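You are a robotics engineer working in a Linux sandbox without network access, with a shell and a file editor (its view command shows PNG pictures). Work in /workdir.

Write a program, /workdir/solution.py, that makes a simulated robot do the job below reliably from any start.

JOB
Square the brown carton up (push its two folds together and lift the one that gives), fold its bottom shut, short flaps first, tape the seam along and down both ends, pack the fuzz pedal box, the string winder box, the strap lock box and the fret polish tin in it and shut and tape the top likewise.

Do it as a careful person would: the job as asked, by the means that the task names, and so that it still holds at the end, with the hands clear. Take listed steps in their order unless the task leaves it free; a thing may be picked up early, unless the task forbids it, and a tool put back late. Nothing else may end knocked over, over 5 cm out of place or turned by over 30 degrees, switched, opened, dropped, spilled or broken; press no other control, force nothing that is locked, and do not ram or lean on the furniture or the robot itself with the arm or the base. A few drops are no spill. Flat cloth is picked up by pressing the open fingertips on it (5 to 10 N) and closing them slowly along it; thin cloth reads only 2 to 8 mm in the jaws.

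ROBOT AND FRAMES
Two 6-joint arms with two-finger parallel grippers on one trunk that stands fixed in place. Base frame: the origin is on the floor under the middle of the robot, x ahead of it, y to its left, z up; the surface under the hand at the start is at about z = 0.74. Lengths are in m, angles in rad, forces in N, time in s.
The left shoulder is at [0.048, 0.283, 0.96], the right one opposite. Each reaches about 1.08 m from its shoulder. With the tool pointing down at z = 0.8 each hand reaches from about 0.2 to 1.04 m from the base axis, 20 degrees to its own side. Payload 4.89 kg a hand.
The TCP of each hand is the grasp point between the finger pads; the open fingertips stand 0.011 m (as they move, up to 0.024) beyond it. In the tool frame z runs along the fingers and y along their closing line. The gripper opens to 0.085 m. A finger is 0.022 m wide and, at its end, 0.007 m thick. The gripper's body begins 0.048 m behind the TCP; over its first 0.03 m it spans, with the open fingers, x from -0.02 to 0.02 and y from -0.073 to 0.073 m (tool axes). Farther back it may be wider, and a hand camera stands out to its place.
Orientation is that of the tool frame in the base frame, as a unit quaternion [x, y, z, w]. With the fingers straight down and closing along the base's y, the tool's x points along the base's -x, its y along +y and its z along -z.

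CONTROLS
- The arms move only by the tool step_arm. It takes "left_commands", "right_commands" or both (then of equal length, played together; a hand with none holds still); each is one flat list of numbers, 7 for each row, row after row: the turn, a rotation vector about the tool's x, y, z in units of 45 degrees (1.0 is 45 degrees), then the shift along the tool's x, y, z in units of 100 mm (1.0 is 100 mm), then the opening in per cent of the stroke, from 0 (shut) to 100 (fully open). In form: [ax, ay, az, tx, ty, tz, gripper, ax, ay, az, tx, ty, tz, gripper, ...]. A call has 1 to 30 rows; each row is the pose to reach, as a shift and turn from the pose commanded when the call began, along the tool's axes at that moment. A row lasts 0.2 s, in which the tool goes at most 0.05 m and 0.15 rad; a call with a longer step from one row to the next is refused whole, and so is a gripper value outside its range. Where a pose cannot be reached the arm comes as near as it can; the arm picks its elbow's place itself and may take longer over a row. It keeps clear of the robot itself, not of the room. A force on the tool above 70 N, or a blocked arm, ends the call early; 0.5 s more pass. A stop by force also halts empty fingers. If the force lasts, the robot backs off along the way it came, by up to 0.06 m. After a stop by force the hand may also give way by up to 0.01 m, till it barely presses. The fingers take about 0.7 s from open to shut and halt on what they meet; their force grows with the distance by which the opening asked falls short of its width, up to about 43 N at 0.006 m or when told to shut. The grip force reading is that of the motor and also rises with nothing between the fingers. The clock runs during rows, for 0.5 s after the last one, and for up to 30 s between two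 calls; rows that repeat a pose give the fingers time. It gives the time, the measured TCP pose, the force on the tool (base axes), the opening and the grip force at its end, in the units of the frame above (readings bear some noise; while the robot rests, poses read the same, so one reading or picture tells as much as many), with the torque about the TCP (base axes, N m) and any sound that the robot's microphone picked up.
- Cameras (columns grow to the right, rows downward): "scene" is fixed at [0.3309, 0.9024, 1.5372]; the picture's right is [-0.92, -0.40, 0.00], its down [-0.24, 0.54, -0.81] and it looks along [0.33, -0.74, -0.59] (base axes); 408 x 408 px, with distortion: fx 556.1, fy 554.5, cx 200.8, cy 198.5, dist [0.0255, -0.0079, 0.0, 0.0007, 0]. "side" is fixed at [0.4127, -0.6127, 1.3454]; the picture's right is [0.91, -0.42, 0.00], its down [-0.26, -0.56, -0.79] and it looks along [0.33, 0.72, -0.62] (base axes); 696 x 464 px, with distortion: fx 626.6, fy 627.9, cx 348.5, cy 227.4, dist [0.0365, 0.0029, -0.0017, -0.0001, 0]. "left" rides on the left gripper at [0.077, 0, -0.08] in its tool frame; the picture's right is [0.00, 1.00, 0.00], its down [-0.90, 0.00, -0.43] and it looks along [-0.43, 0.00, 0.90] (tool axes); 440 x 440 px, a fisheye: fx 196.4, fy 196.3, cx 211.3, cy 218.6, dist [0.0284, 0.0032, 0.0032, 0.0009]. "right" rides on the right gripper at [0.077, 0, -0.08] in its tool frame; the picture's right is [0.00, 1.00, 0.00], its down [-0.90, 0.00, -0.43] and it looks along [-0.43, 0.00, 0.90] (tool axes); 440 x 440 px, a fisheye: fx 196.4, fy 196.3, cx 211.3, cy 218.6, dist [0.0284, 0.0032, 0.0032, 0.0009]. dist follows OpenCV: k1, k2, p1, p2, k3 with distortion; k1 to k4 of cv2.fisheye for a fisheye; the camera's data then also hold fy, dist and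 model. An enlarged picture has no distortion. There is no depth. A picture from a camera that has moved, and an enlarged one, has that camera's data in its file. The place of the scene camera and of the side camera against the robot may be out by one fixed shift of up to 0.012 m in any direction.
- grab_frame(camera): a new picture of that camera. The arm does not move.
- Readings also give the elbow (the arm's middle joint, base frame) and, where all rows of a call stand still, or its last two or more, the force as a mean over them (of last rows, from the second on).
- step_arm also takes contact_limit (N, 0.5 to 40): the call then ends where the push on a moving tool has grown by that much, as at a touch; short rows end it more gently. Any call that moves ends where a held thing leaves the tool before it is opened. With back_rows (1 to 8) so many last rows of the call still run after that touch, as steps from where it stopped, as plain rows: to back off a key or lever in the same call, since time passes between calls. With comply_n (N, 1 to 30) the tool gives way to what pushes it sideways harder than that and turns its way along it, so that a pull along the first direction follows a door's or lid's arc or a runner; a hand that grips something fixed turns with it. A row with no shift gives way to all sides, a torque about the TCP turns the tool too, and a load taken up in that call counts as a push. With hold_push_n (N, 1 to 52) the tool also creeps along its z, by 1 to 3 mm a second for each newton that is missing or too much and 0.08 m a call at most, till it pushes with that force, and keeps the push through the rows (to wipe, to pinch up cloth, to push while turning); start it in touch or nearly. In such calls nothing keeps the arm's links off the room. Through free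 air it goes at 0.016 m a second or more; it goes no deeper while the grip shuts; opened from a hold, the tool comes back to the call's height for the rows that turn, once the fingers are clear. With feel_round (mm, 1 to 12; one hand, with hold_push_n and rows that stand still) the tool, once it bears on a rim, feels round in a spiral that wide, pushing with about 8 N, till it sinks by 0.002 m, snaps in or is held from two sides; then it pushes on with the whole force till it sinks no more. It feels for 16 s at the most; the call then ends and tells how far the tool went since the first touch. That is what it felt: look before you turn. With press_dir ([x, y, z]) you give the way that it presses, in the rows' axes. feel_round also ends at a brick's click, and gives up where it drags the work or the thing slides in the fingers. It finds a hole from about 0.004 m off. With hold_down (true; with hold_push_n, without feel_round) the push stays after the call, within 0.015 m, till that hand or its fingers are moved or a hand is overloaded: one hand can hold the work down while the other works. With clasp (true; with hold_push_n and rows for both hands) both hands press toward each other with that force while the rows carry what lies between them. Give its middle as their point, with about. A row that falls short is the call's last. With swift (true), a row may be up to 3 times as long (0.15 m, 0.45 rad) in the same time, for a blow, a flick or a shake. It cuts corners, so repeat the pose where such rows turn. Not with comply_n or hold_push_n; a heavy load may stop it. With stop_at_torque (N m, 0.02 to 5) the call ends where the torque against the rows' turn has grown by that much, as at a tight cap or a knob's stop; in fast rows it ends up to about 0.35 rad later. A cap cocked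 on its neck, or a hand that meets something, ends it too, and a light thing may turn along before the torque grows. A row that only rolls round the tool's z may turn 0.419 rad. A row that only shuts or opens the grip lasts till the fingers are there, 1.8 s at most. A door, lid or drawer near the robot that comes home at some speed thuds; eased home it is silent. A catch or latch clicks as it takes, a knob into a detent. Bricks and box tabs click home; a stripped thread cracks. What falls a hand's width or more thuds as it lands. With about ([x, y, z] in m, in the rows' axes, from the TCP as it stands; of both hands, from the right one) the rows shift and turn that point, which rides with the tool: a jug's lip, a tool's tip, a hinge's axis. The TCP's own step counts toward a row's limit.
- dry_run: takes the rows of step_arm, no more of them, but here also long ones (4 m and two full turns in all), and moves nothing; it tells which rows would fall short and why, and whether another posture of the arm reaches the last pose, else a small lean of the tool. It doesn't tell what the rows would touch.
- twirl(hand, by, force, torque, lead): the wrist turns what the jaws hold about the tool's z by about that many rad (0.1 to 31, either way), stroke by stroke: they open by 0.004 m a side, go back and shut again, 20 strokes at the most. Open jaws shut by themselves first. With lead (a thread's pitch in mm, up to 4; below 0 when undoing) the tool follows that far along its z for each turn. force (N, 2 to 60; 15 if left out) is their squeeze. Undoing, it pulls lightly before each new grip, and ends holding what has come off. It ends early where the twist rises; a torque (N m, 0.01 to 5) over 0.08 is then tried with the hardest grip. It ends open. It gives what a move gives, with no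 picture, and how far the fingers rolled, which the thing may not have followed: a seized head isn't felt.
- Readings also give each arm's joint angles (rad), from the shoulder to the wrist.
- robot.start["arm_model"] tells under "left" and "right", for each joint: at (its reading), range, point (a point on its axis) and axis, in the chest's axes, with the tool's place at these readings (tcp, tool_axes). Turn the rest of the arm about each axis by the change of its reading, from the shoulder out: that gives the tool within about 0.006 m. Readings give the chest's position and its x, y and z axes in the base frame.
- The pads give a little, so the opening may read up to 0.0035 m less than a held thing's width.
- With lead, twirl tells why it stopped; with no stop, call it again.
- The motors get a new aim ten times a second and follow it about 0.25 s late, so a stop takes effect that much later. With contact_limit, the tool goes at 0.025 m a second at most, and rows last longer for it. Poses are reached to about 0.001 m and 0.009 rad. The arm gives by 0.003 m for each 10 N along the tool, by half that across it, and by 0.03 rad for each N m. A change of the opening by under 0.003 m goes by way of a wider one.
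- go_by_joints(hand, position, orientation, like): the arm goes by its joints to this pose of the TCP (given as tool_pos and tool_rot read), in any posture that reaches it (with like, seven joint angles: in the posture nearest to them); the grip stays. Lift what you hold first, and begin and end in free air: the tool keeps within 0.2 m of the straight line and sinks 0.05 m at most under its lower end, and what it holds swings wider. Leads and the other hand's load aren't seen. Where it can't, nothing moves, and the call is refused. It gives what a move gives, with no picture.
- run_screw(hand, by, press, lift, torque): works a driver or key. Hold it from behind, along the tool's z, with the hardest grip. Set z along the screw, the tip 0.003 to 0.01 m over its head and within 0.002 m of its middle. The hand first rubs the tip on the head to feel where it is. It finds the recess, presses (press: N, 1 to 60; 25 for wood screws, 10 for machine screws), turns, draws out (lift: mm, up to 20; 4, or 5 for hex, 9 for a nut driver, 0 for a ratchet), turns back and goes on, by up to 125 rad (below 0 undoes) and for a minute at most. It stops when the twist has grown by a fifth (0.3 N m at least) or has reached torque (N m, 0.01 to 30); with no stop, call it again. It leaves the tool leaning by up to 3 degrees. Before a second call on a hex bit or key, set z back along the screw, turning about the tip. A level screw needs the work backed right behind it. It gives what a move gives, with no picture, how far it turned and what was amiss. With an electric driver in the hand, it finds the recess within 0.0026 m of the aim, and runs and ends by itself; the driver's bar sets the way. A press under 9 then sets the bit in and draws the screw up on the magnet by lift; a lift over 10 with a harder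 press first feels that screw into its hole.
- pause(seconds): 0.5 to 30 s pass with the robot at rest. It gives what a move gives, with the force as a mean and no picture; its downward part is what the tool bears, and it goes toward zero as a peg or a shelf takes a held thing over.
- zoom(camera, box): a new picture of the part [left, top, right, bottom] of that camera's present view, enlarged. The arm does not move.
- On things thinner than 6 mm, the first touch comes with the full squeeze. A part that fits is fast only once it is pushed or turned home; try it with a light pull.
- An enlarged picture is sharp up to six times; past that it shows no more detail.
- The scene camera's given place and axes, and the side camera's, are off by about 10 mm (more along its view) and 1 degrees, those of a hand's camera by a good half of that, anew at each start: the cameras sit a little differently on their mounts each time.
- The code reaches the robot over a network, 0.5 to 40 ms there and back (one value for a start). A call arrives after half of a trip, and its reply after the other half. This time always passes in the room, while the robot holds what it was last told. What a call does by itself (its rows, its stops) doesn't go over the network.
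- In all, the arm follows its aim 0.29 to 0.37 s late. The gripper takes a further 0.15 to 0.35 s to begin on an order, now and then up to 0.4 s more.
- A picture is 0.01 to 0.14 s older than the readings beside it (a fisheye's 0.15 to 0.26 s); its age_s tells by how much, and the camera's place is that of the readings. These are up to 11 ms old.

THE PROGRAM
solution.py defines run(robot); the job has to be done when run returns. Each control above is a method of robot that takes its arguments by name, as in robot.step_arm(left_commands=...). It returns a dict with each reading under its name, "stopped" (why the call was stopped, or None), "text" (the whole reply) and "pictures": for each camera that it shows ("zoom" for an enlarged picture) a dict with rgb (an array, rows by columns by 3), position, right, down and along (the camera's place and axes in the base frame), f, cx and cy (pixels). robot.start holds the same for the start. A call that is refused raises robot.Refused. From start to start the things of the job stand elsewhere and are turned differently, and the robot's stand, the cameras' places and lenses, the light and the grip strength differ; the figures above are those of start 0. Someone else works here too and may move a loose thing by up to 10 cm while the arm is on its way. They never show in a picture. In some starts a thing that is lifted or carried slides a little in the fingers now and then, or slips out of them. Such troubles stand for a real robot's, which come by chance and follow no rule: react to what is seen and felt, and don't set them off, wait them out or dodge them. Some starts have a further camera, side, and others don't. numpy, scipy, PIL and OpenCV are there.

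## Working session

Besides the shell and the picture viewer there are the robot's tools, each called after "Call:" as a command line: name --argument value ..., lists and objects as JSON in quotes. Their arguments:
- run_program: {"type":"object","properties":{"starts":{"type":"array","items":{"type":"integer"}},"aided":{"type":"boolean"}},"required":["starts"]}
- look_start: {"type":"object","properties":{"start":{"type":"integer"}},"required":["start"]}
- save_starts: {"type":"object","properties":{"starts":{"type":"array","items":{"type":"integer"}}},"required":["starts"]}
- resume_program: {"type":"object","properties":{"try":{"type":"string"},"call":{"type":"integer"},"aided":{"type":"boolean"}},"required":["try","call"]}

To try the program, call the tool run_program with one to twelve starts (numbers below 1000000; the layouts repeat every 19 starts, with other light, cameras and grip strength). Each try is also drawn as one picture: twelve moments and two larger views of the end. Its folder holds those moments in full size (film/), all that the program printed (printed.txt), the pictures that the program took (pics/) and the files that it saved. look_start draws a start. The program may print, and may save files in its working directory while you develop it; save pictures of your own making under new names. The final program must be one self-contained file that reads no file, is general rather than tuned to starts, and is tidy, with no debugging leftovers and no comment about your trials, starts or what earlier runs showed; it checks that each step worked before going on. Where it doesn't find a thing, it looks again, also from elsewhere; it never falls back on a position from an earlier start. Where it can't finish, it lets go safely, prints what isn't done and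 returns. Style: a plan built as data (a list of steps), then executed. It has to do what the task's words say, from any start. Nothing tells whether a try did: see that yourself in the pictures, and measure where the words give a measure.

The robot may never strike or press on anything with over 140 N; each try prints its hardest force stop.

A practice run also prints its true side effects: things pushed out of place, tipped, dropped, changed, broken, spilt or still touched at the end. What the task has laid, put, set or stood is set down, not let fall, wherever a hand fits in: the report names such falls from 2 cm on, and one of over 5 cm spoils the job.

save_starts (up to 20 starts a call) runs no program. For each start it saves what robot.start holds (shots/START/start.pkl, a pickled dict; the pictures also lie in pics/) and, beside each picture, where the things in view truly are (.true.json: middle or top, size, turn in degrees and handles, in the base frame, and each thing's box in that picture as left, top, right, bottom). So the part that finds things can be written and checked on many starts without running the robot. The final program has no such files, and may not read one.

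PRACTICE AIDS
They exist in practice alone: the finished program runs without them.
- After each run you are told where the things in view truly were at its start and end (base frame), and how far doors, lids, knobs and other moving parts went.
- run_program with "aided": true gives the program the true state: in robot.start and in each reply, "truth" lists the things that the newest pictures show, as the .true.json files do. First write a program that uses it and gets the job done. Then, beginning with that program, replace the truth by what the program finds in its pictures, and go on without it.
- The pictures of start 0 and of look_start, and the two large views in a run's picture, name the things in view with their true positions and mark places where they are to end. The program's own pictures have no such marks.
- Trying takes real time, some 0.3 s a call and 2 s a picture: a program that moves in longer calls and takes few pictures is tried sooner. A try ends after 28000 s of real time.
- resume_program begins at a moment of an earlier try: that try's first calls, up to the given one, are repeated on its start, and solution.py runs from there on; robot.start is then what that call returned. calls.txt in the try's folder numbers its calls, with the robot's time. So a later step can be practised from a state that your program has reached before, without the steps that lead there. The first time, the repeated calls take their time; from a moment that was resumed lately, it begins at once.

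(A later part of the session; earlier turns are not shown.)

View /workdir/v/a.png

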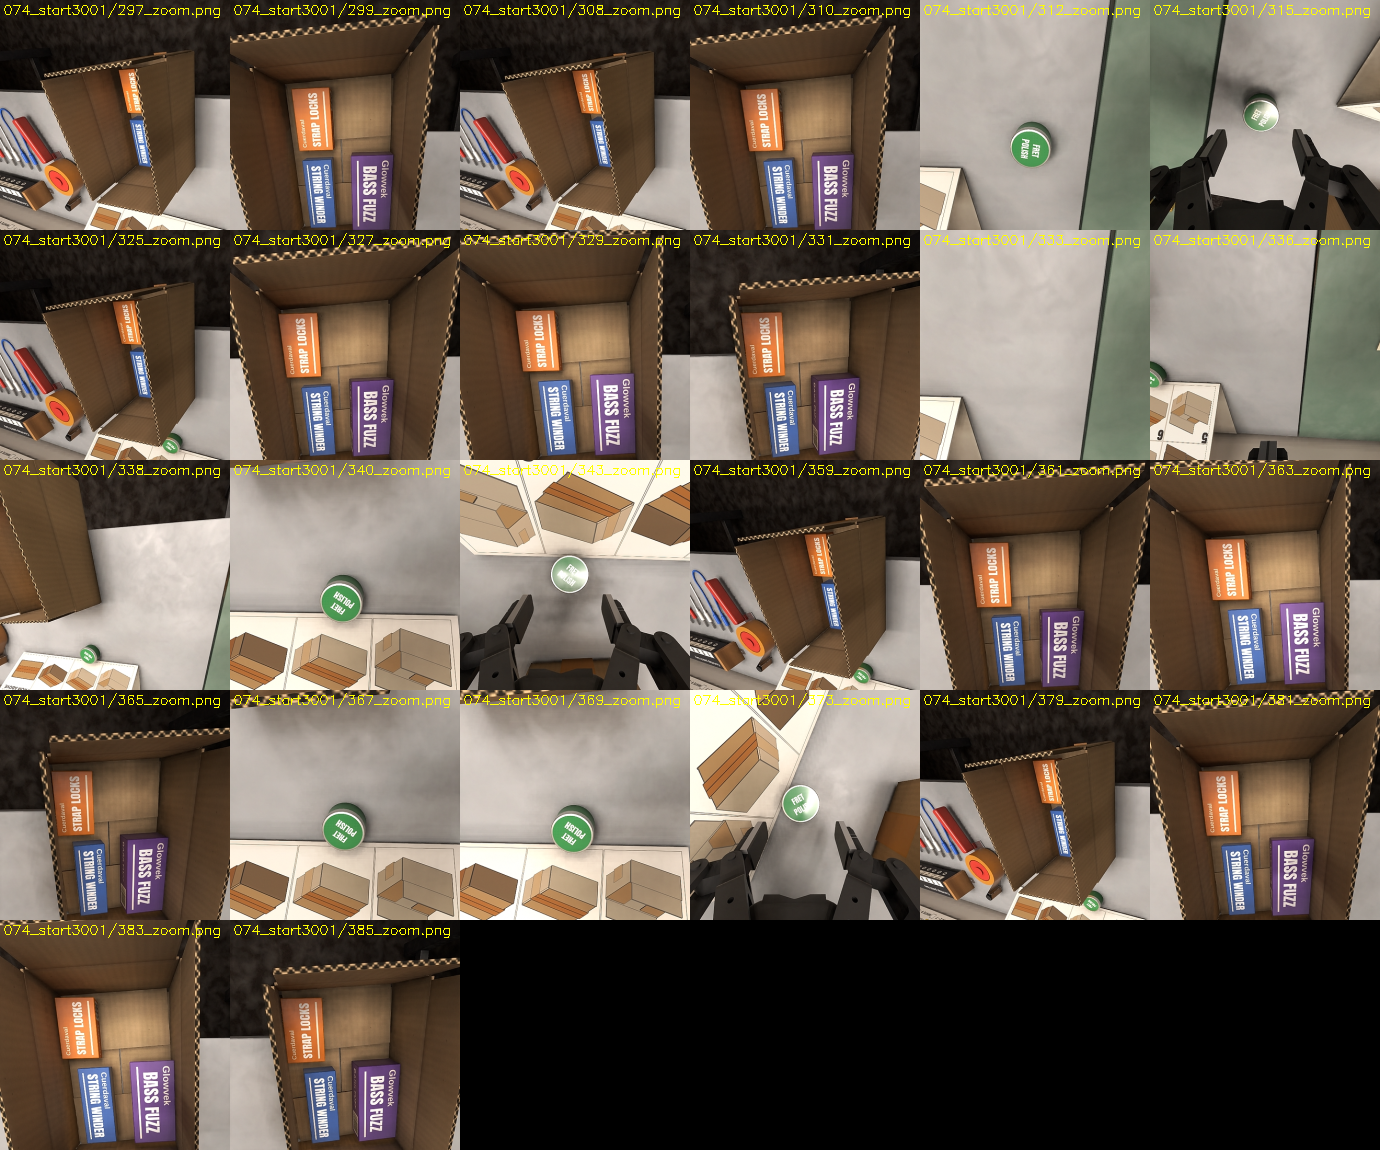

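```bash
cd /workdir && wc -l src/*.py && cat src/b_model.py
```

```text
  302 src/a_base.py
  201 src/b_model.py
  359 src/c_eyes.py
  735 src/d_job.py
 1597 total
# ---------------------------------------------------------------- the things of the job

LENGTH, WIDTH, CARD = 0.200, 0.140, 0.0035      # the carton inside, and the card's thickness
FLAP = 0.071
HINGE = {"near": 0.0465, "far": 0.0465, "left": 0.0505, "right": 0.0505}    # from the walls' middle
LYING = axes(Y, -Z)                             # the tube on its side, bottom end toward the robot


def block(T, half):
    """The corners of a box."""
    return at(T, np.array(list(product((-1, 1), repeat=3))) * half)


def disc(T, radius):
    return at(T, [(radius * cos(a), radius * sin(a), 0) for a in range(0, 360, 15)])


class Carton(namedtuple("Carton", "stance x y yaw skew near far left right", defaults=[0.0] * 5)):
    """How the carton stands, how far it is out of square, and how far its upper flaps are folded in.

    It rests on its "side" (flat at a skew of 90), on its open "flaps", on an "end" or on its "bottom".
    """

    def base(self):
        return on_bench(self.x, self.y, self.yaw)

    def frame(self):
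        """The middle of the walls; x runs along the seam and z toward the upper flaps."""
        if self.stance == "side":
            return self.base() @ shift(0, -WIDTH / 2 * sin(self.skew), CARD + WIDTH / 2 * cos(self.skew)) @ LYING
        if self.stance == "end":
            return self.base() @ shift(0, 0, LENGTH / 2 + CARD) @ turn(Y, -90) @ turn(Z, self.skew)
        return self.base() @ shift(0, 0, HINGE["left"] + (FLAP if self.stance == "flaps" else CARD / 2))

    def top(self):
        """The middle of the outer face of the upper flaps, once they are shut."""
        return self.frame() @ shift(0, 0, HINGE["left"] + CARD / 2)

    def floor(self):
        return self.base() @ shift(0, 0, 2 * CARD)

    def wall(self, name):
        """The middle of a wall, with x outward."""
        s = 1 if name in ("far", "left") else -1
        if name in ("near", "far"):
            middle, heading = s * LENGTH / 2 * X, 90 - 90 * s - self.skew
        else:
            middle, heading = s * WIDTH / 2 * np.array([sin(self.skew), cos(self.skew), 0]), 90 * s
        return self.frame() @ shift(middle) @ turn(Z, heading) @ shift(CARD / 2, 0, 0)

    def crease(self, name):
        return self.wall(name) @ shift(0, 0, HINGE[name])

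    def panels(self):
        """Walls and flaps as (pose, half sizes)."""
        under = 0 if self.stance in ("side", "flaps") else 90
        out = []
        for name, hinge in HINGE.items():
            F = self.wall(name)
            half = (WIDTH if name in ("near", "far") else LENGTH) / 2
            out.append((F, np.array([CARD / 2, half, hinge])))
            for end, fold in ((1, getattr(self, name)), (-1, under)):
                leaf = shift(0, 0, end * hinge) @ turn(Y, -end * fold) @ shift(0, 0, end * FLAP / 2)
                out.append((F @ leaf, np.array([CARD / 2, half - 0.003, FLAP / 2])))
        return out

    def solids(self):
        return [block(panel, half - 0.0005) for panel, half in self.panels()]

    def height(self):
        return {"side": WIDTH * cos(self.skew) + 0.01, "flaps": 0.243, "end": 0.207, "bottom": 0.174}[self.stance]


# The colour is (hue, its leeway, least saturation, least brightness of its top against card's).
# Each thing has its place in the carton: `x` along the seam, and to the left or (below 0) the right
# by a tilt of the hand, as great as its width allows.
Item = namedtuple("Item", "name size round colour x tilt pose", defaults=[None])
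ITEMS = (
    Item("fuzz pedal box", (0.105, 0.055, 0.042), False, (275, 25, 0.2, 0.55), 0.040, 10),
    Item("string winder box", (0.100, 0.040, 0.030), False, (215, 20, 0.35, 0.55), 0.042, -17),
    Item("strap lock box", (0.070, 0.046, 0.026), False, (22, 13, 0.65, 0.8), -0.054, -19),
    Item("fret polish tin", (0.051, 0.051, 0.030), True, (135, 35, 0.25, 0.55), -0.045, 14),
)


def ways_to_lie(item):
    """An item as it lies flat and, if it is a box, on its side."""
    length, width, height = item.size
    return [item] + [item._replace(size=(length, height, width))] * (not item.round)


def item_solids(item, lying, top_only=False):
    """Its coloured parts: all of a box; of a tin, the label on the lid and the body under the lid's rim."""
    top, half = lying @ shift(0, 0, item.size[2]), np.array(item.size) / 2 * [1, 1, not top_only]
    if not item.round:
        return [block(top @ shift(0, 0, -half[2]), half)]
    body = np.vstack([disc(lying @ shift(0, 0, z), half[0] - 0.001) for z in (0, item.size[2] - 0.011)])
    return [disc(top, half[0] - 0.003)] + [body] * (not top_only)


# The gun's frame lies in its handle, with x toward the roller and z up as it rests on the bench.
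GUN_HALF, HANDLE_WIDTH, ROLL_WIDTH = 0.029, 0.022, 0.048
GUN_WEIGHT = 4.1                                    # N
HUB, HUB_RADIUS = np.array([0.134, 0.026, 0.02]), 0.037
HANDLE_END, PLATE_EDGE = -0.057, 0.042              # x and y
HANDLE_LEVER = 2.2      # the handle's end swings so many degrees before the camera for each that the gun pivots
ROLLER, ROLLER_RADIUS = np.array([0.235, -0.0335, 0.0]), 0.012
GUN_GIVE = np.array([0.00035, 0.0016, 0.0016])      # m per N at the roller
GUN_GRASP = shift(0.03, 0, 0.002) @ turn(Y, -45) @ axes(-X, Y)
GUN_HULL = np.vstack([disc(shift(x, y, z), radius) for z in (-GUN_HALF, GUN_HALF)
                      for x, y, radius in ((HANDLE_END + 0.011, 0, 0.011), (*HUB[:2], 0.056), (0.228, -0.023, 0.023))])


def gun_solids(gun):
    """Its red parts: the handle and the face of the hub, of which the plate hides most if it lies upside down."""
    hub, handle_front = disc(shift(HUB), HUB_RADIUS), 0.069
    if gun[2, 2] < -0.5:
        hub, handle_front = hub[hub[:, 1] > PLATE_EDGE] * [1, 1, -1], 0.055
    handle = block(shift((handle_front + HANDLE_END) / 2, 0, 0), [(handle_front - HANDLE_END) / 2, HANDLE_WIDTH / 2, 0.014])
    return [at(gun, handle), at(gun, hub)]


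def gun_on(x, z, facing, lead, newtons):
    """The gun, heading for -x with its handle leading by `lead`, and its roller bearing on (x, 0, z).

    The surface there faces that far up from +x. The pose allows for how the arm gives to the push.
    """
    normal, attitude = np.array([cos(facing), 0, sin(facing)]), turn(Y, -lead) @ axes(-Z, X)
    give = at(attitude, GUN_GIVE * (newtons * normal @ attitude[:3, :3]))
    return place([x, 0, z] + ROLLER_RADIUS * normal - give, attitude, ROLLER)


# ---------------------------------------------------------------- where the hands take hold

# Balls that make up a hand, as (x, y, z, radius) in its frame: fingers, knuckles, body and camera.
HAND = np.array([(0, -0.035, 0.005, 0.015), (0, 0.035, 0.005, 0.015), (0, -0.055, -0.08, 0.02), (0, 0.055, -0.08, 0.02),
                 (0, 0, -0.11, 0.053), (0.079, 0, -0.097, 0.022)])


def room_beside(carton, T):
    """How far a hand keeps from the open carton."""
    half = np.array([LENGTH / 2 + CARD, WIDTH / 2 + CARD, carton.height()])
    beyond = np.abs(at(inv(carton.base()) @ T, HAND[:, :3])) - half
    return (np.linalg.norm(np.maximum(beyond, 0), axis=1) - HAND[:, 3]).min()


def fold_stop(flat, lean, squeeze):
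    """Left hand: the fingertips' edge behind the left fold, their heels just off the bench."""
    return flat @ place([0, LENGTH / 2 - squeeze, 0.022 * sin(lean)], upright(90, lean), [-0.011, 0, tip(40)])


def fold_brace(flat, opened, squeeze):
    """Left hand: at the left fold, and leaning out of the way of the wall as that rises."""
    return raised(fold_stop(flat, np.interp(opened, [55, 85], [24, 36]), squeeze), np.interp(opened, [55, 85], [0, 0.009]))


def fold_lift(flat, opened, squeeze):
    """Right hand: the fingertips' edge in the right fold, which takes it up along its arc."""
    y, z = -LENGTH / 2 - WIDTH * cos(opened) + squeeze, 0.004 + WIDTH * sin(opened)
    return flat @ place([0, y, z], upright(-90, 12), [-0.011, 0, tip(30)])


def fold_push(flat, opened, squeeze):
    """Right hand: the fingers' sides on the raised fold, leaning over it so as to keep the carton down."""
    lean = np.interp(opened, [30, 85, 100, 115], [0, 44, 54, 57])
    reach, proud = WIDTH - squeeze, CARD * max(sin(lean), sin(opened - lean))
    y, z = -LENGTH / 2 - reach * cos(opened) - proud * cos(lean), CARD + reach * sin(opened) + proud * sin(lean)
    return flat @ place([0, y, z], upright(-90, lean, 90), [-0.011, 0, tip(30) - 0.012])


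def clasp(hand, half, lean, squeeze):
    """Two fingertips on a side wall, in a frame between the walls with y through them."""
    s = SIDE[hand]
    return place([0, s * (half - squeeze), 0], turn(Y, -58) @ upright(90 * s, lean), [-0.011, 0, tip(60)])


def straddle(top, lean):
    """Left hand: a fingertip on each long flap, toward the near end."""
    return top @ place([-0.06, 0, 0], upright(180, lean), [0.011, 0, tip(68)])


def beside_seam(top, lean):
    """Left hand: shut fingertips on the left flap, clear of the tape."""
    return top @ place([0, 0.058, 0], upright(105, lean), [0.011, 0, tip(0)])


def riding(crease, fold, attitude, hold, by_edge):
    """Shut fingertips that take a flap along, and end on its face `hold` from the crease.

    Taking it by its edge presses the carton down, which keeps it from sliding away.
    """
    along, out = np.array([-sin(fold), 0, cos(fold)]), np.array([cos(fold), 0, sin(fold)])
    slope = attitude[:3, 2] @ along
    if by_edge and slope < 0:
        press = np.interp(-slope, [0.2, 0.7], [0, 0.004])
        return crease @ place(along * (FLAP - press) + out * CARD / 2 * sin(fold), attitude, [0, 0, tip(0)])
    corner = min(product((-0.011, 0.011), (-0.007, 0.007), [tip(0)]), key=lambda c: attitude[:3, :3] @ c @ out)
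    radius = np.interp(slope, [0, 0.5], [FLAP - 0.011, hold])
    return crease @ place(along * radius + out * CARD / 2, attitude, [corner[0], 0, tip(0)])
```

```bash
cd /workdir && cat src/c_eyes.py
```

```text
# ---------------------------------------------------------------- seeing

def camera_pose(picture):
    right = unit(picture["right"])
    return shift(picture["position"]) @ axes(right, unit(np.cross(picture["along"], right)))


def ramp(value, none, full):
    return np.clip((value - none) / (full - none), 0, 1)


def sample(image, points):
    """The image's values at pixel positions (rows x columns x 2)."""
    if not points.size:
        return np.zeros(points.shape[:2] + image.shape[2:])
    return cv2.remap(image, points.astype(np.float32), None, cv2.INTER_LINEAR, borderMode=cv2.BORDER_REPLICATE)


def restored(rgb, white):
    """The colours without their cast. Where red is burnt out, it is put as high as it is in brown and orange things."""
    r, g, b = np.moveaxis(rgb / white, 2, 0)
    redder = np.interp(np.log((g + 4) / (b + 4)), [0.1, 0.16, 0.4, 1.1], [1, 1.28, 1.28, 1.9]).astype(np.float32)
    return np.dstack([np.maximum(r, ramp(rgb[..., 0], 232, 246) * redder * g), g, b])


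class View:
    """A picture without distortion, and the camera that took it."""

    def __init__(self, hand, picture, tool, error, white):
        self.hand, self.tool, self.given = hand, tool, camera_pose(picture)
        self.f, self.centre = picture["f"], np.array([picture["cx"], picture["cy"]])
        self.rgb = restored(cv2.GaussianBlur(picture["rgb"].astype(np.float32), (0, 0), 0.8), np.float32(white))
        self.allow_for(error)

    def allow_for(self, error):
        """Take in by how much the camera sits off its given place on the tool."""
        self.camera = self.tool @ error @ inv(self.tool) @ self.given
        self.inward = inv(self.camera)

    def project(self, points):
        p = at(self.inward, points)
        return self.centre + self.f * p[..., :2] / np.maximum(p[..., 2:], 0.02)

    def rays(self, pixels):
        flat = (np.asarray(pixels, float) - self.centre) / self.f
        return np.concatenate([flat, np.ones_like(flat[..., :1])], -1) @ self.camera[:3, :3].T

    def on_level(self, pixel, z):
        ray = self.rays(pixel)
        return self.camera[:3, 3] + ray * (z - self.camera[2, 3]) / ray[2]

    def cover(self, solids, scale=1.0):
        """Which pixels the solids cover."""
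        mask = np.zeros(np.round(np.multiply(self.rgb.shape[:2], scale)).astype(int), np.uint8)
        for corners in solids:
            pixels = ((self.project(corners) + 0.5) * scale - 0.5) * 16
            cv2.fillConvexPoly(mask, cv2.convexHull(pixels.astype(np.int32)), 1, shift=4)
        return mask

    def colours(self, points):
        """The logarithms of red, green and blue at points in space."""
        return np.log(sample(self.rgb, self.project(np.reshape(points, (1, -1, 3))))[0] + 4).T

    def shows(self, solids):
        """The share of the solids' corners that lie in the picture."""
        pixels = self.project(np.vstack(solids))
        return ((pixels > 0) & (pixels < self.rgb.shape[1::-1])).all(1).mean()

    def brown(self):
        """For each pixel, from 0 to 1, how much it looks like card or tape. The floor is brown too, but darker."""
        r, g, b = np.moveaxis(np.log(cv2.GaussianBlur(self.rgb, (0, 0), 1) + 4), 2, 0)
        hue = np.minimum(ramp(r - b, 0.34, 0.48), ramp(g - b, 0.12, 0.22)) * ramp(r - g, 0.04, 0.12)
        return hue * ramp(np.exp(r), 40, 54)

    def red(self):
        return self.tinted(2, 12, 0.25, 3)

    def tinted(self, hue, within, saturation, print_px, lit=1):
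        """For each pixel, how much it has that colour; print up to that size, or enclosed by it, is painted over."""
        h, s, v = np.moveaxis(cv2.cvtColor(self.rgb, cv2.COLOR_RGB2HSV), 2, 0)
        like = np.minimum(ramp(np.abs(wrap(h - hue)), within + 5, within - 5), ramp(s, 0.7 * saturation, saturation))
        brush = cv2.getStructuringElement(cv2.MORPH_ELLIPSE, (int(print_px) | 1,) * 2)
        like = cv2.morphologyEx((like * lit * ramp(v, 20, 35)).astype(np.float32), cv2.MORPH_CLOSE, brush)
        rims, _ = cv2.findContours((like > 0.5).astype(np.uint8), cv2.RETR_EXTERNAL, cv2.CHAIN_APPROX_SIMPLE)
        return np.maximum(like, cv2.erode(cv2.drawContours(np.zeros_like(like), rims, -1, 1, cv2.FILLED), None))


class Fit:
    """Lays a thing's outline over the patches of its colour in some views.

    `solids` gives the corners of the thing's convex parts for a vector of numbers, which are sought.
    """

    def __init__(self, solids, views, maps):
        self.solids, self.views, self.maps = solids, views, maps
        self.small = [cv2.resize(m, None, fx=0.25, fy=0.25, interpolation=cv2.INTER_AREA) - 0.5 for m in maps]

    def overlap(self, numbers):
        solids = self.solids(numbers)
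        return sum(float((v.cover(solids, 0.25) * m).sum()) for v, m in zip(self.views, self.small))

    def filled(self, numbers):
        """The share of the thing that shows its colour, in the view where that is least."""
        covers = [view.cover(self.solids(numbers)) for view in self.views]
        return min((likeness * cover).sum() / max(1, cover.sum()) for likeness, cover in zip(self.maps, covers))

    def rough(self, numbers, steps):
        """Climb, in ever shorter steps, to where the thing covers most of its colour."""
        numbers = np.array(numbers, float)
        best = self.overlap(numbers), numbers
        moves = [sign * row for row in np.diag(steps) if row.any() for sign in (1, -1)]
        for scale in (1, 0.5, 0.25, 0.12):
            for _ in range(20):
                top = max(((self.overlap(n), n) for n in (best[1] + scale * m for m in moves)), key=lambda t: t[0])
                if top[0] <= best[0]:
                    break
                best = top
        return best

    def outline(self, view, solids):
        """Points along the outline: the two corners each lies between, how far between, and its normal."""
        pixels, marks, first = view.project(np.vstack(solids)), [], 0
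        for corners in solids:
            hull = first + cv2.convexHull(pixels[first:first + len(corners)].astype(np.float32), returnPoints=False)[:, 0]
            for i, j in zip(hull, np.roll(hull, -1)):
                n = int(min(np.linalg.norm(pixels[j] - pixels[i]) / 5 + 0.7, 100))
                marks += [(i, j, (k + 0.5) / n) for k in range(n)]
            first += len(corners)
        i, j, s = np.reshape(marks, (-1, 3)).T
        i, j, s = i.astype(int), j.astype(int), s[:, None]
        along = pixels[j] - pixels[i]
        normal = along[:, ::-1] * [1, -1] / np.linalg.norm(along, axis=1, keepdims=True)
        point = pixels[i] + s * along
        beyond = sample(view.cover(solids), point[:, None] + normal[:, None] * np.array([[2.], [5], [8]]))
        keep = ~beyond.any(1) & ((point > 4) & (point < np.subtract(view.rgb.shape[1::-1], 5))).all(1)
        return i[keep], j[keep], s[keep], normal[keep], point[keep]

    def edges(self, view, likeness, point, normal, reach):
        """How far out along each normal the colour ends (px), or nan where it does not."""
        offsets = np.arange(-reach - 5.0, reach + 6)
        line = point[:, None] + normal[:, None] * offsets[:, None]
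        drop = cv2.filter2D(sample(likeness, line), -1, np.array([[1, 1, 1, 1, 0, -1, -1, -1, -1]]) / 4)
        slope = np.linalg.norm(np.gradient(sample(view.rgb, line), axis=1), axis=2)
        rows = np.arange(len(point))
        k = 5 + (drop - 0.1 * np.abs(offsets) / reach)[:, 5:-5].argmax(1)
        clear = drop[rows, k] > 0.35
        k = k - 3 + (slope[rows[:, None], k[:, None] + np.arange(-3, 4)] * [.5, .8, 1, 1, 1, .8, .5]).argmax(1)
        near = slope[rows[:, None], k[:, None] + np.arange(-2, 3)] ** 2 + 1e-6
        return np.where(clear, offsets[k] + near @ np.arange(-2, 3) / near.sum(1), np.nan)

    def fine(self, numbers, leeway):
        """Draw the outline onto the edges. Gives the numbers and the share of the outline that met one."""
        start, leeway = np.array(numbers, float), np.array(leeway, float)
        change = np.zeros(len(start))
        for reach in (12, 7, 4, 3):
            solids, found, total = self.solids(start + change * leeway), [], 0
            for view, likeness in zip(self.views, self.maps):
                i, j, s, normal, point = self.outline(view, solids)
                if len(point):
                    out = self.edges(view, likeness, point, normal, reach)
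                    ok, total = np.isfinite(out), total + len(out)
                    found.append((view, i[ok], j[ok], s[ok], normal[ok], ((point * normal).sum(1) + out)[ok]))
            if sum(len(f[1]) for f in found) < 15:
                return start, 0.0

            def misses(change):
                corners, rows = np.vstack(self.solids(start + change * leeway)), []
                for view, i, j, s, normal, goal in found:
                    pixels = view.project(corners)
                    rows.append(((pixels[i] * (1 - s) + pixels[j] * s) * normal).sum(1) - goal)
                return np.concatenate(rows + [change])

            best = least_squares(misses, change, loss="cauchy", f_scale=reach / 3, max_nfev=8)
            change = best.x
        return start + change * leeway, (np.abs(best.fun[:-len(start)]) < 2).sum() / total


def spot(shapes, views, colour, yaws, near, within):
    """Which of a thing's shapes fits best into one of the views, and its pose on the bench near a place; or None.

    A shape is a function from a pose to solids, and the height of its largest patch. The first is the usual one.
    """
    found = []
    for view in views:
        likeness = colour(view)
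        _, _, stats, centres = cv2.connectedComponentsWithStats((likeness > 0.5).astype(np.uint8))
        patches = sorted(zip(stats[1:, 4], map(tuple, centres[1:])), reverse=True)[:12]
        for (k, (solids, height)), (area, centre) in product(enumerate(shapes), patches):
            fit = Fit(lambda numbers: solids(on_bench(*numbers)), [view], [likeness])
            x, y, _ = view.on_level(centre, BENCH + height)
            whole = view.cover(fit.solids([x, y, 0])).sum()
            if np.hypot(x - near[0], y - near[1]) > within or not 0.15 * whole < area < 2 * whole:
                continue
            _, numbers = max((fit.rough([x, y, yaw], [0.016, 0.016, 16]) for yaw in yaws), key=lambda t: t[0])
            numbers, share = fit.fine(numbers, [0.01, 0.01, 10])
            found.append((share * fit.filled(numbers) * view.shows(fit.solids(numbers)), k, numbers))
    worth, k, numbers = max(found, key=lambda t: t[0] - 0.15 * t[1], default=(0, 0, None))
    if DEBUG: note('spot', '%.2f' % worth, k, fm([max([t[0] for t in found if t[1] == j] + [0]) for j in range(len(shapes))], 2))
    return (k, on_bench(*numbers)) if worth > 0.45 else None


def likeness_of_light(carton, view, brown, lit):
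    """How well the picture agrees with this carton, whose faces are the brighter the more they face up."""
    pixels = np.stack(np.meshgrid(*(np.arange(2, n, 5) for n in view.rgb.shape[1::-1])), -1).reshape(-1, 2)
    rays, depth, upward = view.rays(pixels), np.full(len(pixels), np.inf), np.zeros(len(pixels))
    for panel, half in carton.panels():
        eye, way = at(inv(panel), view.camera[:3, 3]), rays @ panel[:3, :3]
        far = -eye[0] / way[:, 0]
        hit = (far > 0) & (far < depth) & (np.abs(eye + way * far[:, None])[:, 1:] < half[1:]).all(1)
        depth[hit], upward[hit] = far[hit], panel[2, 0] * np.sign(eye[0])
    seen = np.isfinite(depth)
    column, row = pixels[seen].T
    unlike = np.abs(ramp(view.rgb[row, column, 1] / lit, 0.35, 0.75) - ramp(upward[seen], 0.15, 0.85))
    return (brown[row, column] * (1 - 0.35 * unlike) - 0.5).sum()


class Eyes:
    """Finds the things of the job with the two hand cameras."""

    def __init__(self, arms):
        self.arms = arms
        start = arms.reply["pictures"]
        self.lens = {h: (start[h]["f"], np.array([start[h]["cx"], start[h]["cy"]])) for h in HANDS}
        self.mount = {h: inv(arms.pose(h)) @ camera_pose(start[h]) for h in HANDS}
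        self.error = dict.fromkeys(HANDS, np.eye(4))
        self.white = dict.fromkeys(HANDS, np.ones(3))
        self.lit = {}               # how bright card that faces up is to each camera

    def facing(self, target, eye, camera=180):
        """The TCP pose with the camera at `eye`, at that azimuth from the fingers, and the target in clear view."""
        away = np.subtract(eye, target)
        slant = np.degrees(np.arctan2(np.hypot(*away[:2]), away[2]))
        attitude = upright(0, 0.7 * slant, azimuth(away)) @ turn(Z, -camera)
        return place(eye, attitude, self.mount["left"][:3, 3])

    def picture(self, hand, points, margin):
        """An enlarged picture of some points and of what lies within `margin` of them."""
        f, centre = self.lens[hand]
        tool = self.arms.pose(hand)
        p = at(inv(tool @ self.mount[hand]), np.vstack(points))
        off = np.hypot(p[:, 0], p[:, 1])[:, None]
        pixels = centre + f * np.arctan2(off, p[:, 2:]) * p[:, :2] / off
        half = np.clip(np.ptp(pixels, axis=0).max() / 2 + f * np.arctan(margin / np.linalg.norm(p.mean(0))), 40, 150)
        middle = np.clip((pixels.min(0) + pixels.max(0)) / 2, half, 440 - half)
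        reply = self.arms.robot.zoom(camera=hand, box=[int(v) for v in (*(middle - half), *(middle + half))])
        return View(hand, reply["pictures"]["zoom"], tool, self.error[hand], self.white[hand])

    def balance(self, view, region):
        """Scale this camera's colours so that the bench, the least red of what fills a region, comes out a light grey."""
        r, g, b = view.colours(region)
        lit = (g > np.median(g) - 0.5) & (g < np.log(240))
        if lit.any():
            grey = lit & (np.abs(r - b - np.percentile((r - b)[lit], 20, method="nearest")) < 0.1)
            cast = np.exp([np.median((r - g)[grey]), 0, np.median((b - g)[grey])] + np.median(g[grey])) / 170
            self.white[view.hand] = self.white[view.hand] * cast
            view.rgb /= np.float32(cast)

    def bench_edge(self, view, y):
        """Where the grey of the bench begins, ahead of the robot and about that y; or None."""
        xs, lines, firsts = np.arange(0.35, 0.95, 0.002), y + np.arange(-0.15, 0.15, 0.01), []
        r, g, b = view.colours([(x, line, BENCH) for line in lines for x in xs]).reshape(3, len(lines), -1)
        for grey in (np.abs(r - g) < 0.1) & (np.abs(b - g) < 0.1) & (g > np.percentile(g, 80) - 0.8):
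            firsts += list(xs[np.flatnonzero(np.convolve(grey, np.ones(8), "valid") == 8)[:1]])
        return np.percentile(firsts, 25) if len(firsts) > 10 else None

    def flat_carton(self, views, near, within):
        """The carton as it lies flat, or None."""
        def lying(middle):
            return Carton("side", *at(middle, [0, WIDTH / 2, 0])[:2], wrap(yaw_of(middle)), 88)

        found = spot([(lambda T: lying(T).solids(), 0.005)], views, View.brown, (-25, 0, 25), near, within)
        return found and lying(found[1])

    def gun(self, views, near, within):
        """How the tape gun lies, or None."""
        ways = (shift(-HUB[0], -HUB[1], GUN_HALF), shift(0, 0, GUN_HALF) @ turn(X, 180))
        shapes = [(lambda T, way=way: gun_solids(T @ way), z) for way, z in zip(ways, (GUN_HALF + HUB[2], GUN_HALF))]
        found = spot(shapes, views, View.red, range(0, 360, 30), near, within)
        return found and found[1] @ ways[found[0]]

    def handle_end(self):
        """How far down (degrees) the held gun's handle begins in the right camera, which sits just behind its end."""
        picture = self.arms.robot.grab_frame(camera="right")["pictures"]["right"]
        r, g, b = np.moveaxis(cv2.blur(picture["rgb"] / self.white["right"], (5, 5)), 2, 0)
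        _, patches = cv2.connectedComponents((r > 1.5 * np.maximum(g, b) + 7).astype(np.uint8))
        handle = patches == 1 + np.bincount(patches.ravel(), minlength=2)[1:].argmax()
        return np.degrees((handle.sum(1) > 30).argmax() / picture["f"])

    def item(self, item, views, near, within, hidden=(), packed=False):
        """A thing to pack, with its pose and its size as it lies; or None. What the `hidden` solids cover is left out.

        In the carton only its top is lit well enough to tell its colour. The tin's label pales where it glares.
        """
        def colour(view):
            hue, leeway, saturation, least = item.colour
            bright = view.rgb.max(2) / self.lit[view.hand]
            pale = np.interp(bright, [0.9, 1.2, 1.6], [1, 0.6, 0.25]) if item.round else 1
            print_px = 0.016 * view.f / np.linalg.norm(view.camera[:3, 3] - [*near[:2], BENCH])
            lit = ramp(bright, 0.8 * least, least) if packed else 1
            return view.tinted(hue, leeway, saturation * pale, print_px, lit) * (1 - view.cover(hidden))

        ways = ways_to_lie(item)
        shapes = [(lambda T, way=way: item_solids(way, raised(T, 2 * CARD * packed), packed), way.size[2]) for way in ways]
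        found = spot(shapes, views, colour, (0,) if item.round else (0, 60, 120), near, within)
        return found and ways[found[0]]._replace(pose=found[1])

    def calibrate(self, flat, views):
        """Find the flat carton together with how each camera sits on its hand; None if they do not agree."""
        def solids(numbers):
            for hand, off in zip(HANDS, numbers[3:].reshape(2, 6)):
                slip = shift(off[:3])
                slip[:3, :3] = cv2.Rodrigues(off[3:])[0]
                self.error[hand] = self.mount[hand] @ slip @ inv(self.mount[hand])
            for view in views:
                view.allow_for(self.error[view.hand])
            return Carton("side", *numbers[:3], 88).solids()

        fit = Fit(solids, views, [view.brown() for view in views])
        _, numbers = fit.rough([*flat[1:4]] + [0] * 12, [0.016, 0.016, 6] + [0.006, 0.006, 0.008, 0, 0, 0] * 2)
        numbers, share = fit.fine(numbers, [0.02, 0.02, 5] + ([0.005] * 3 + [0.008] * 3) * 2)
        card = solids(numbers)
        if DEBUG: note('calibrate', '%.2f' % share, fm(numbers[3:] * 1000))
        if share < 0.8:
            return None
        for hand in HANDS:
            self.lit[hand] = np.median(np.concatenate([v.rgb[v.cover(card) > 0, 1] for v in views if v.hand == hand]))
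        return Carton("side", *numbers[:3], 88)

    def carton(self, guess, views):
        """How well the carton is seen near the guess, from 0 to 1, and the carton as it is there.

        Of the flaps' angles, only those of long flaps that stand ajar are sought.
        """
        fit = Fit(lambda numbers: Carton(guess.stance, *numbers).solids(), views, [view.brown() for view in views])
        ajar = np.array([0, 0, 20 < guess.left < 80, 20 < guess.right < 80])
        _, numbers = fit.rough(guess[1:], [0.02, 0.02, 8, 12 * (guess.stance == "side"), *30 * ajar])
        numbers, share = fit.fine(numbers, [0.02, 0.02, 8, 5, *2 * ajar])
        return share * fit.filled(numbers), Carton(guess.stance, *numbers)

    def fold(self, carton, name, views):
        """Roughly how far a flap is folded in, as told by its outline and the light on it."""
        browns = [view.brown() for view in views]
        return max(range(0, 81, 10), key=lambda fold: sum(
            likeness_of_light(carton._replace(**{name: fold}), view, brown, self.lit[view.hand])
            for view, brown in zip(views, browns)))

    def taped(self, carton, view):
        """For points along the seam and then down the near wall, whether it is redder there than to either side."""
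        line = [(x, 0) for x in np.linspace(-0.095, 0.095, 20)]
        line += [(-LENGTH / 2 - CARD, -z) for z in np.linspace(0.01, 0.035, 6)]
        red = {}
        for y in (-0.05, -0.007, 0.007, 0.05):
            r, g, _ = view.colours(at(carton.top(), [(x, y + dy, z) for x, z in line for dy in (-0.002, 0, 0.002)]))
            red[y] = (r - g).reshape(-1, 3).mean(1)
        covered = np.minimum(red[-0.007] - red[-0.05], red[0.007] - red[0.05]) > 0.04
        if DEBUG: note('taped', ''.join('.#'[int(k)] for k in covered))
        return covered
```

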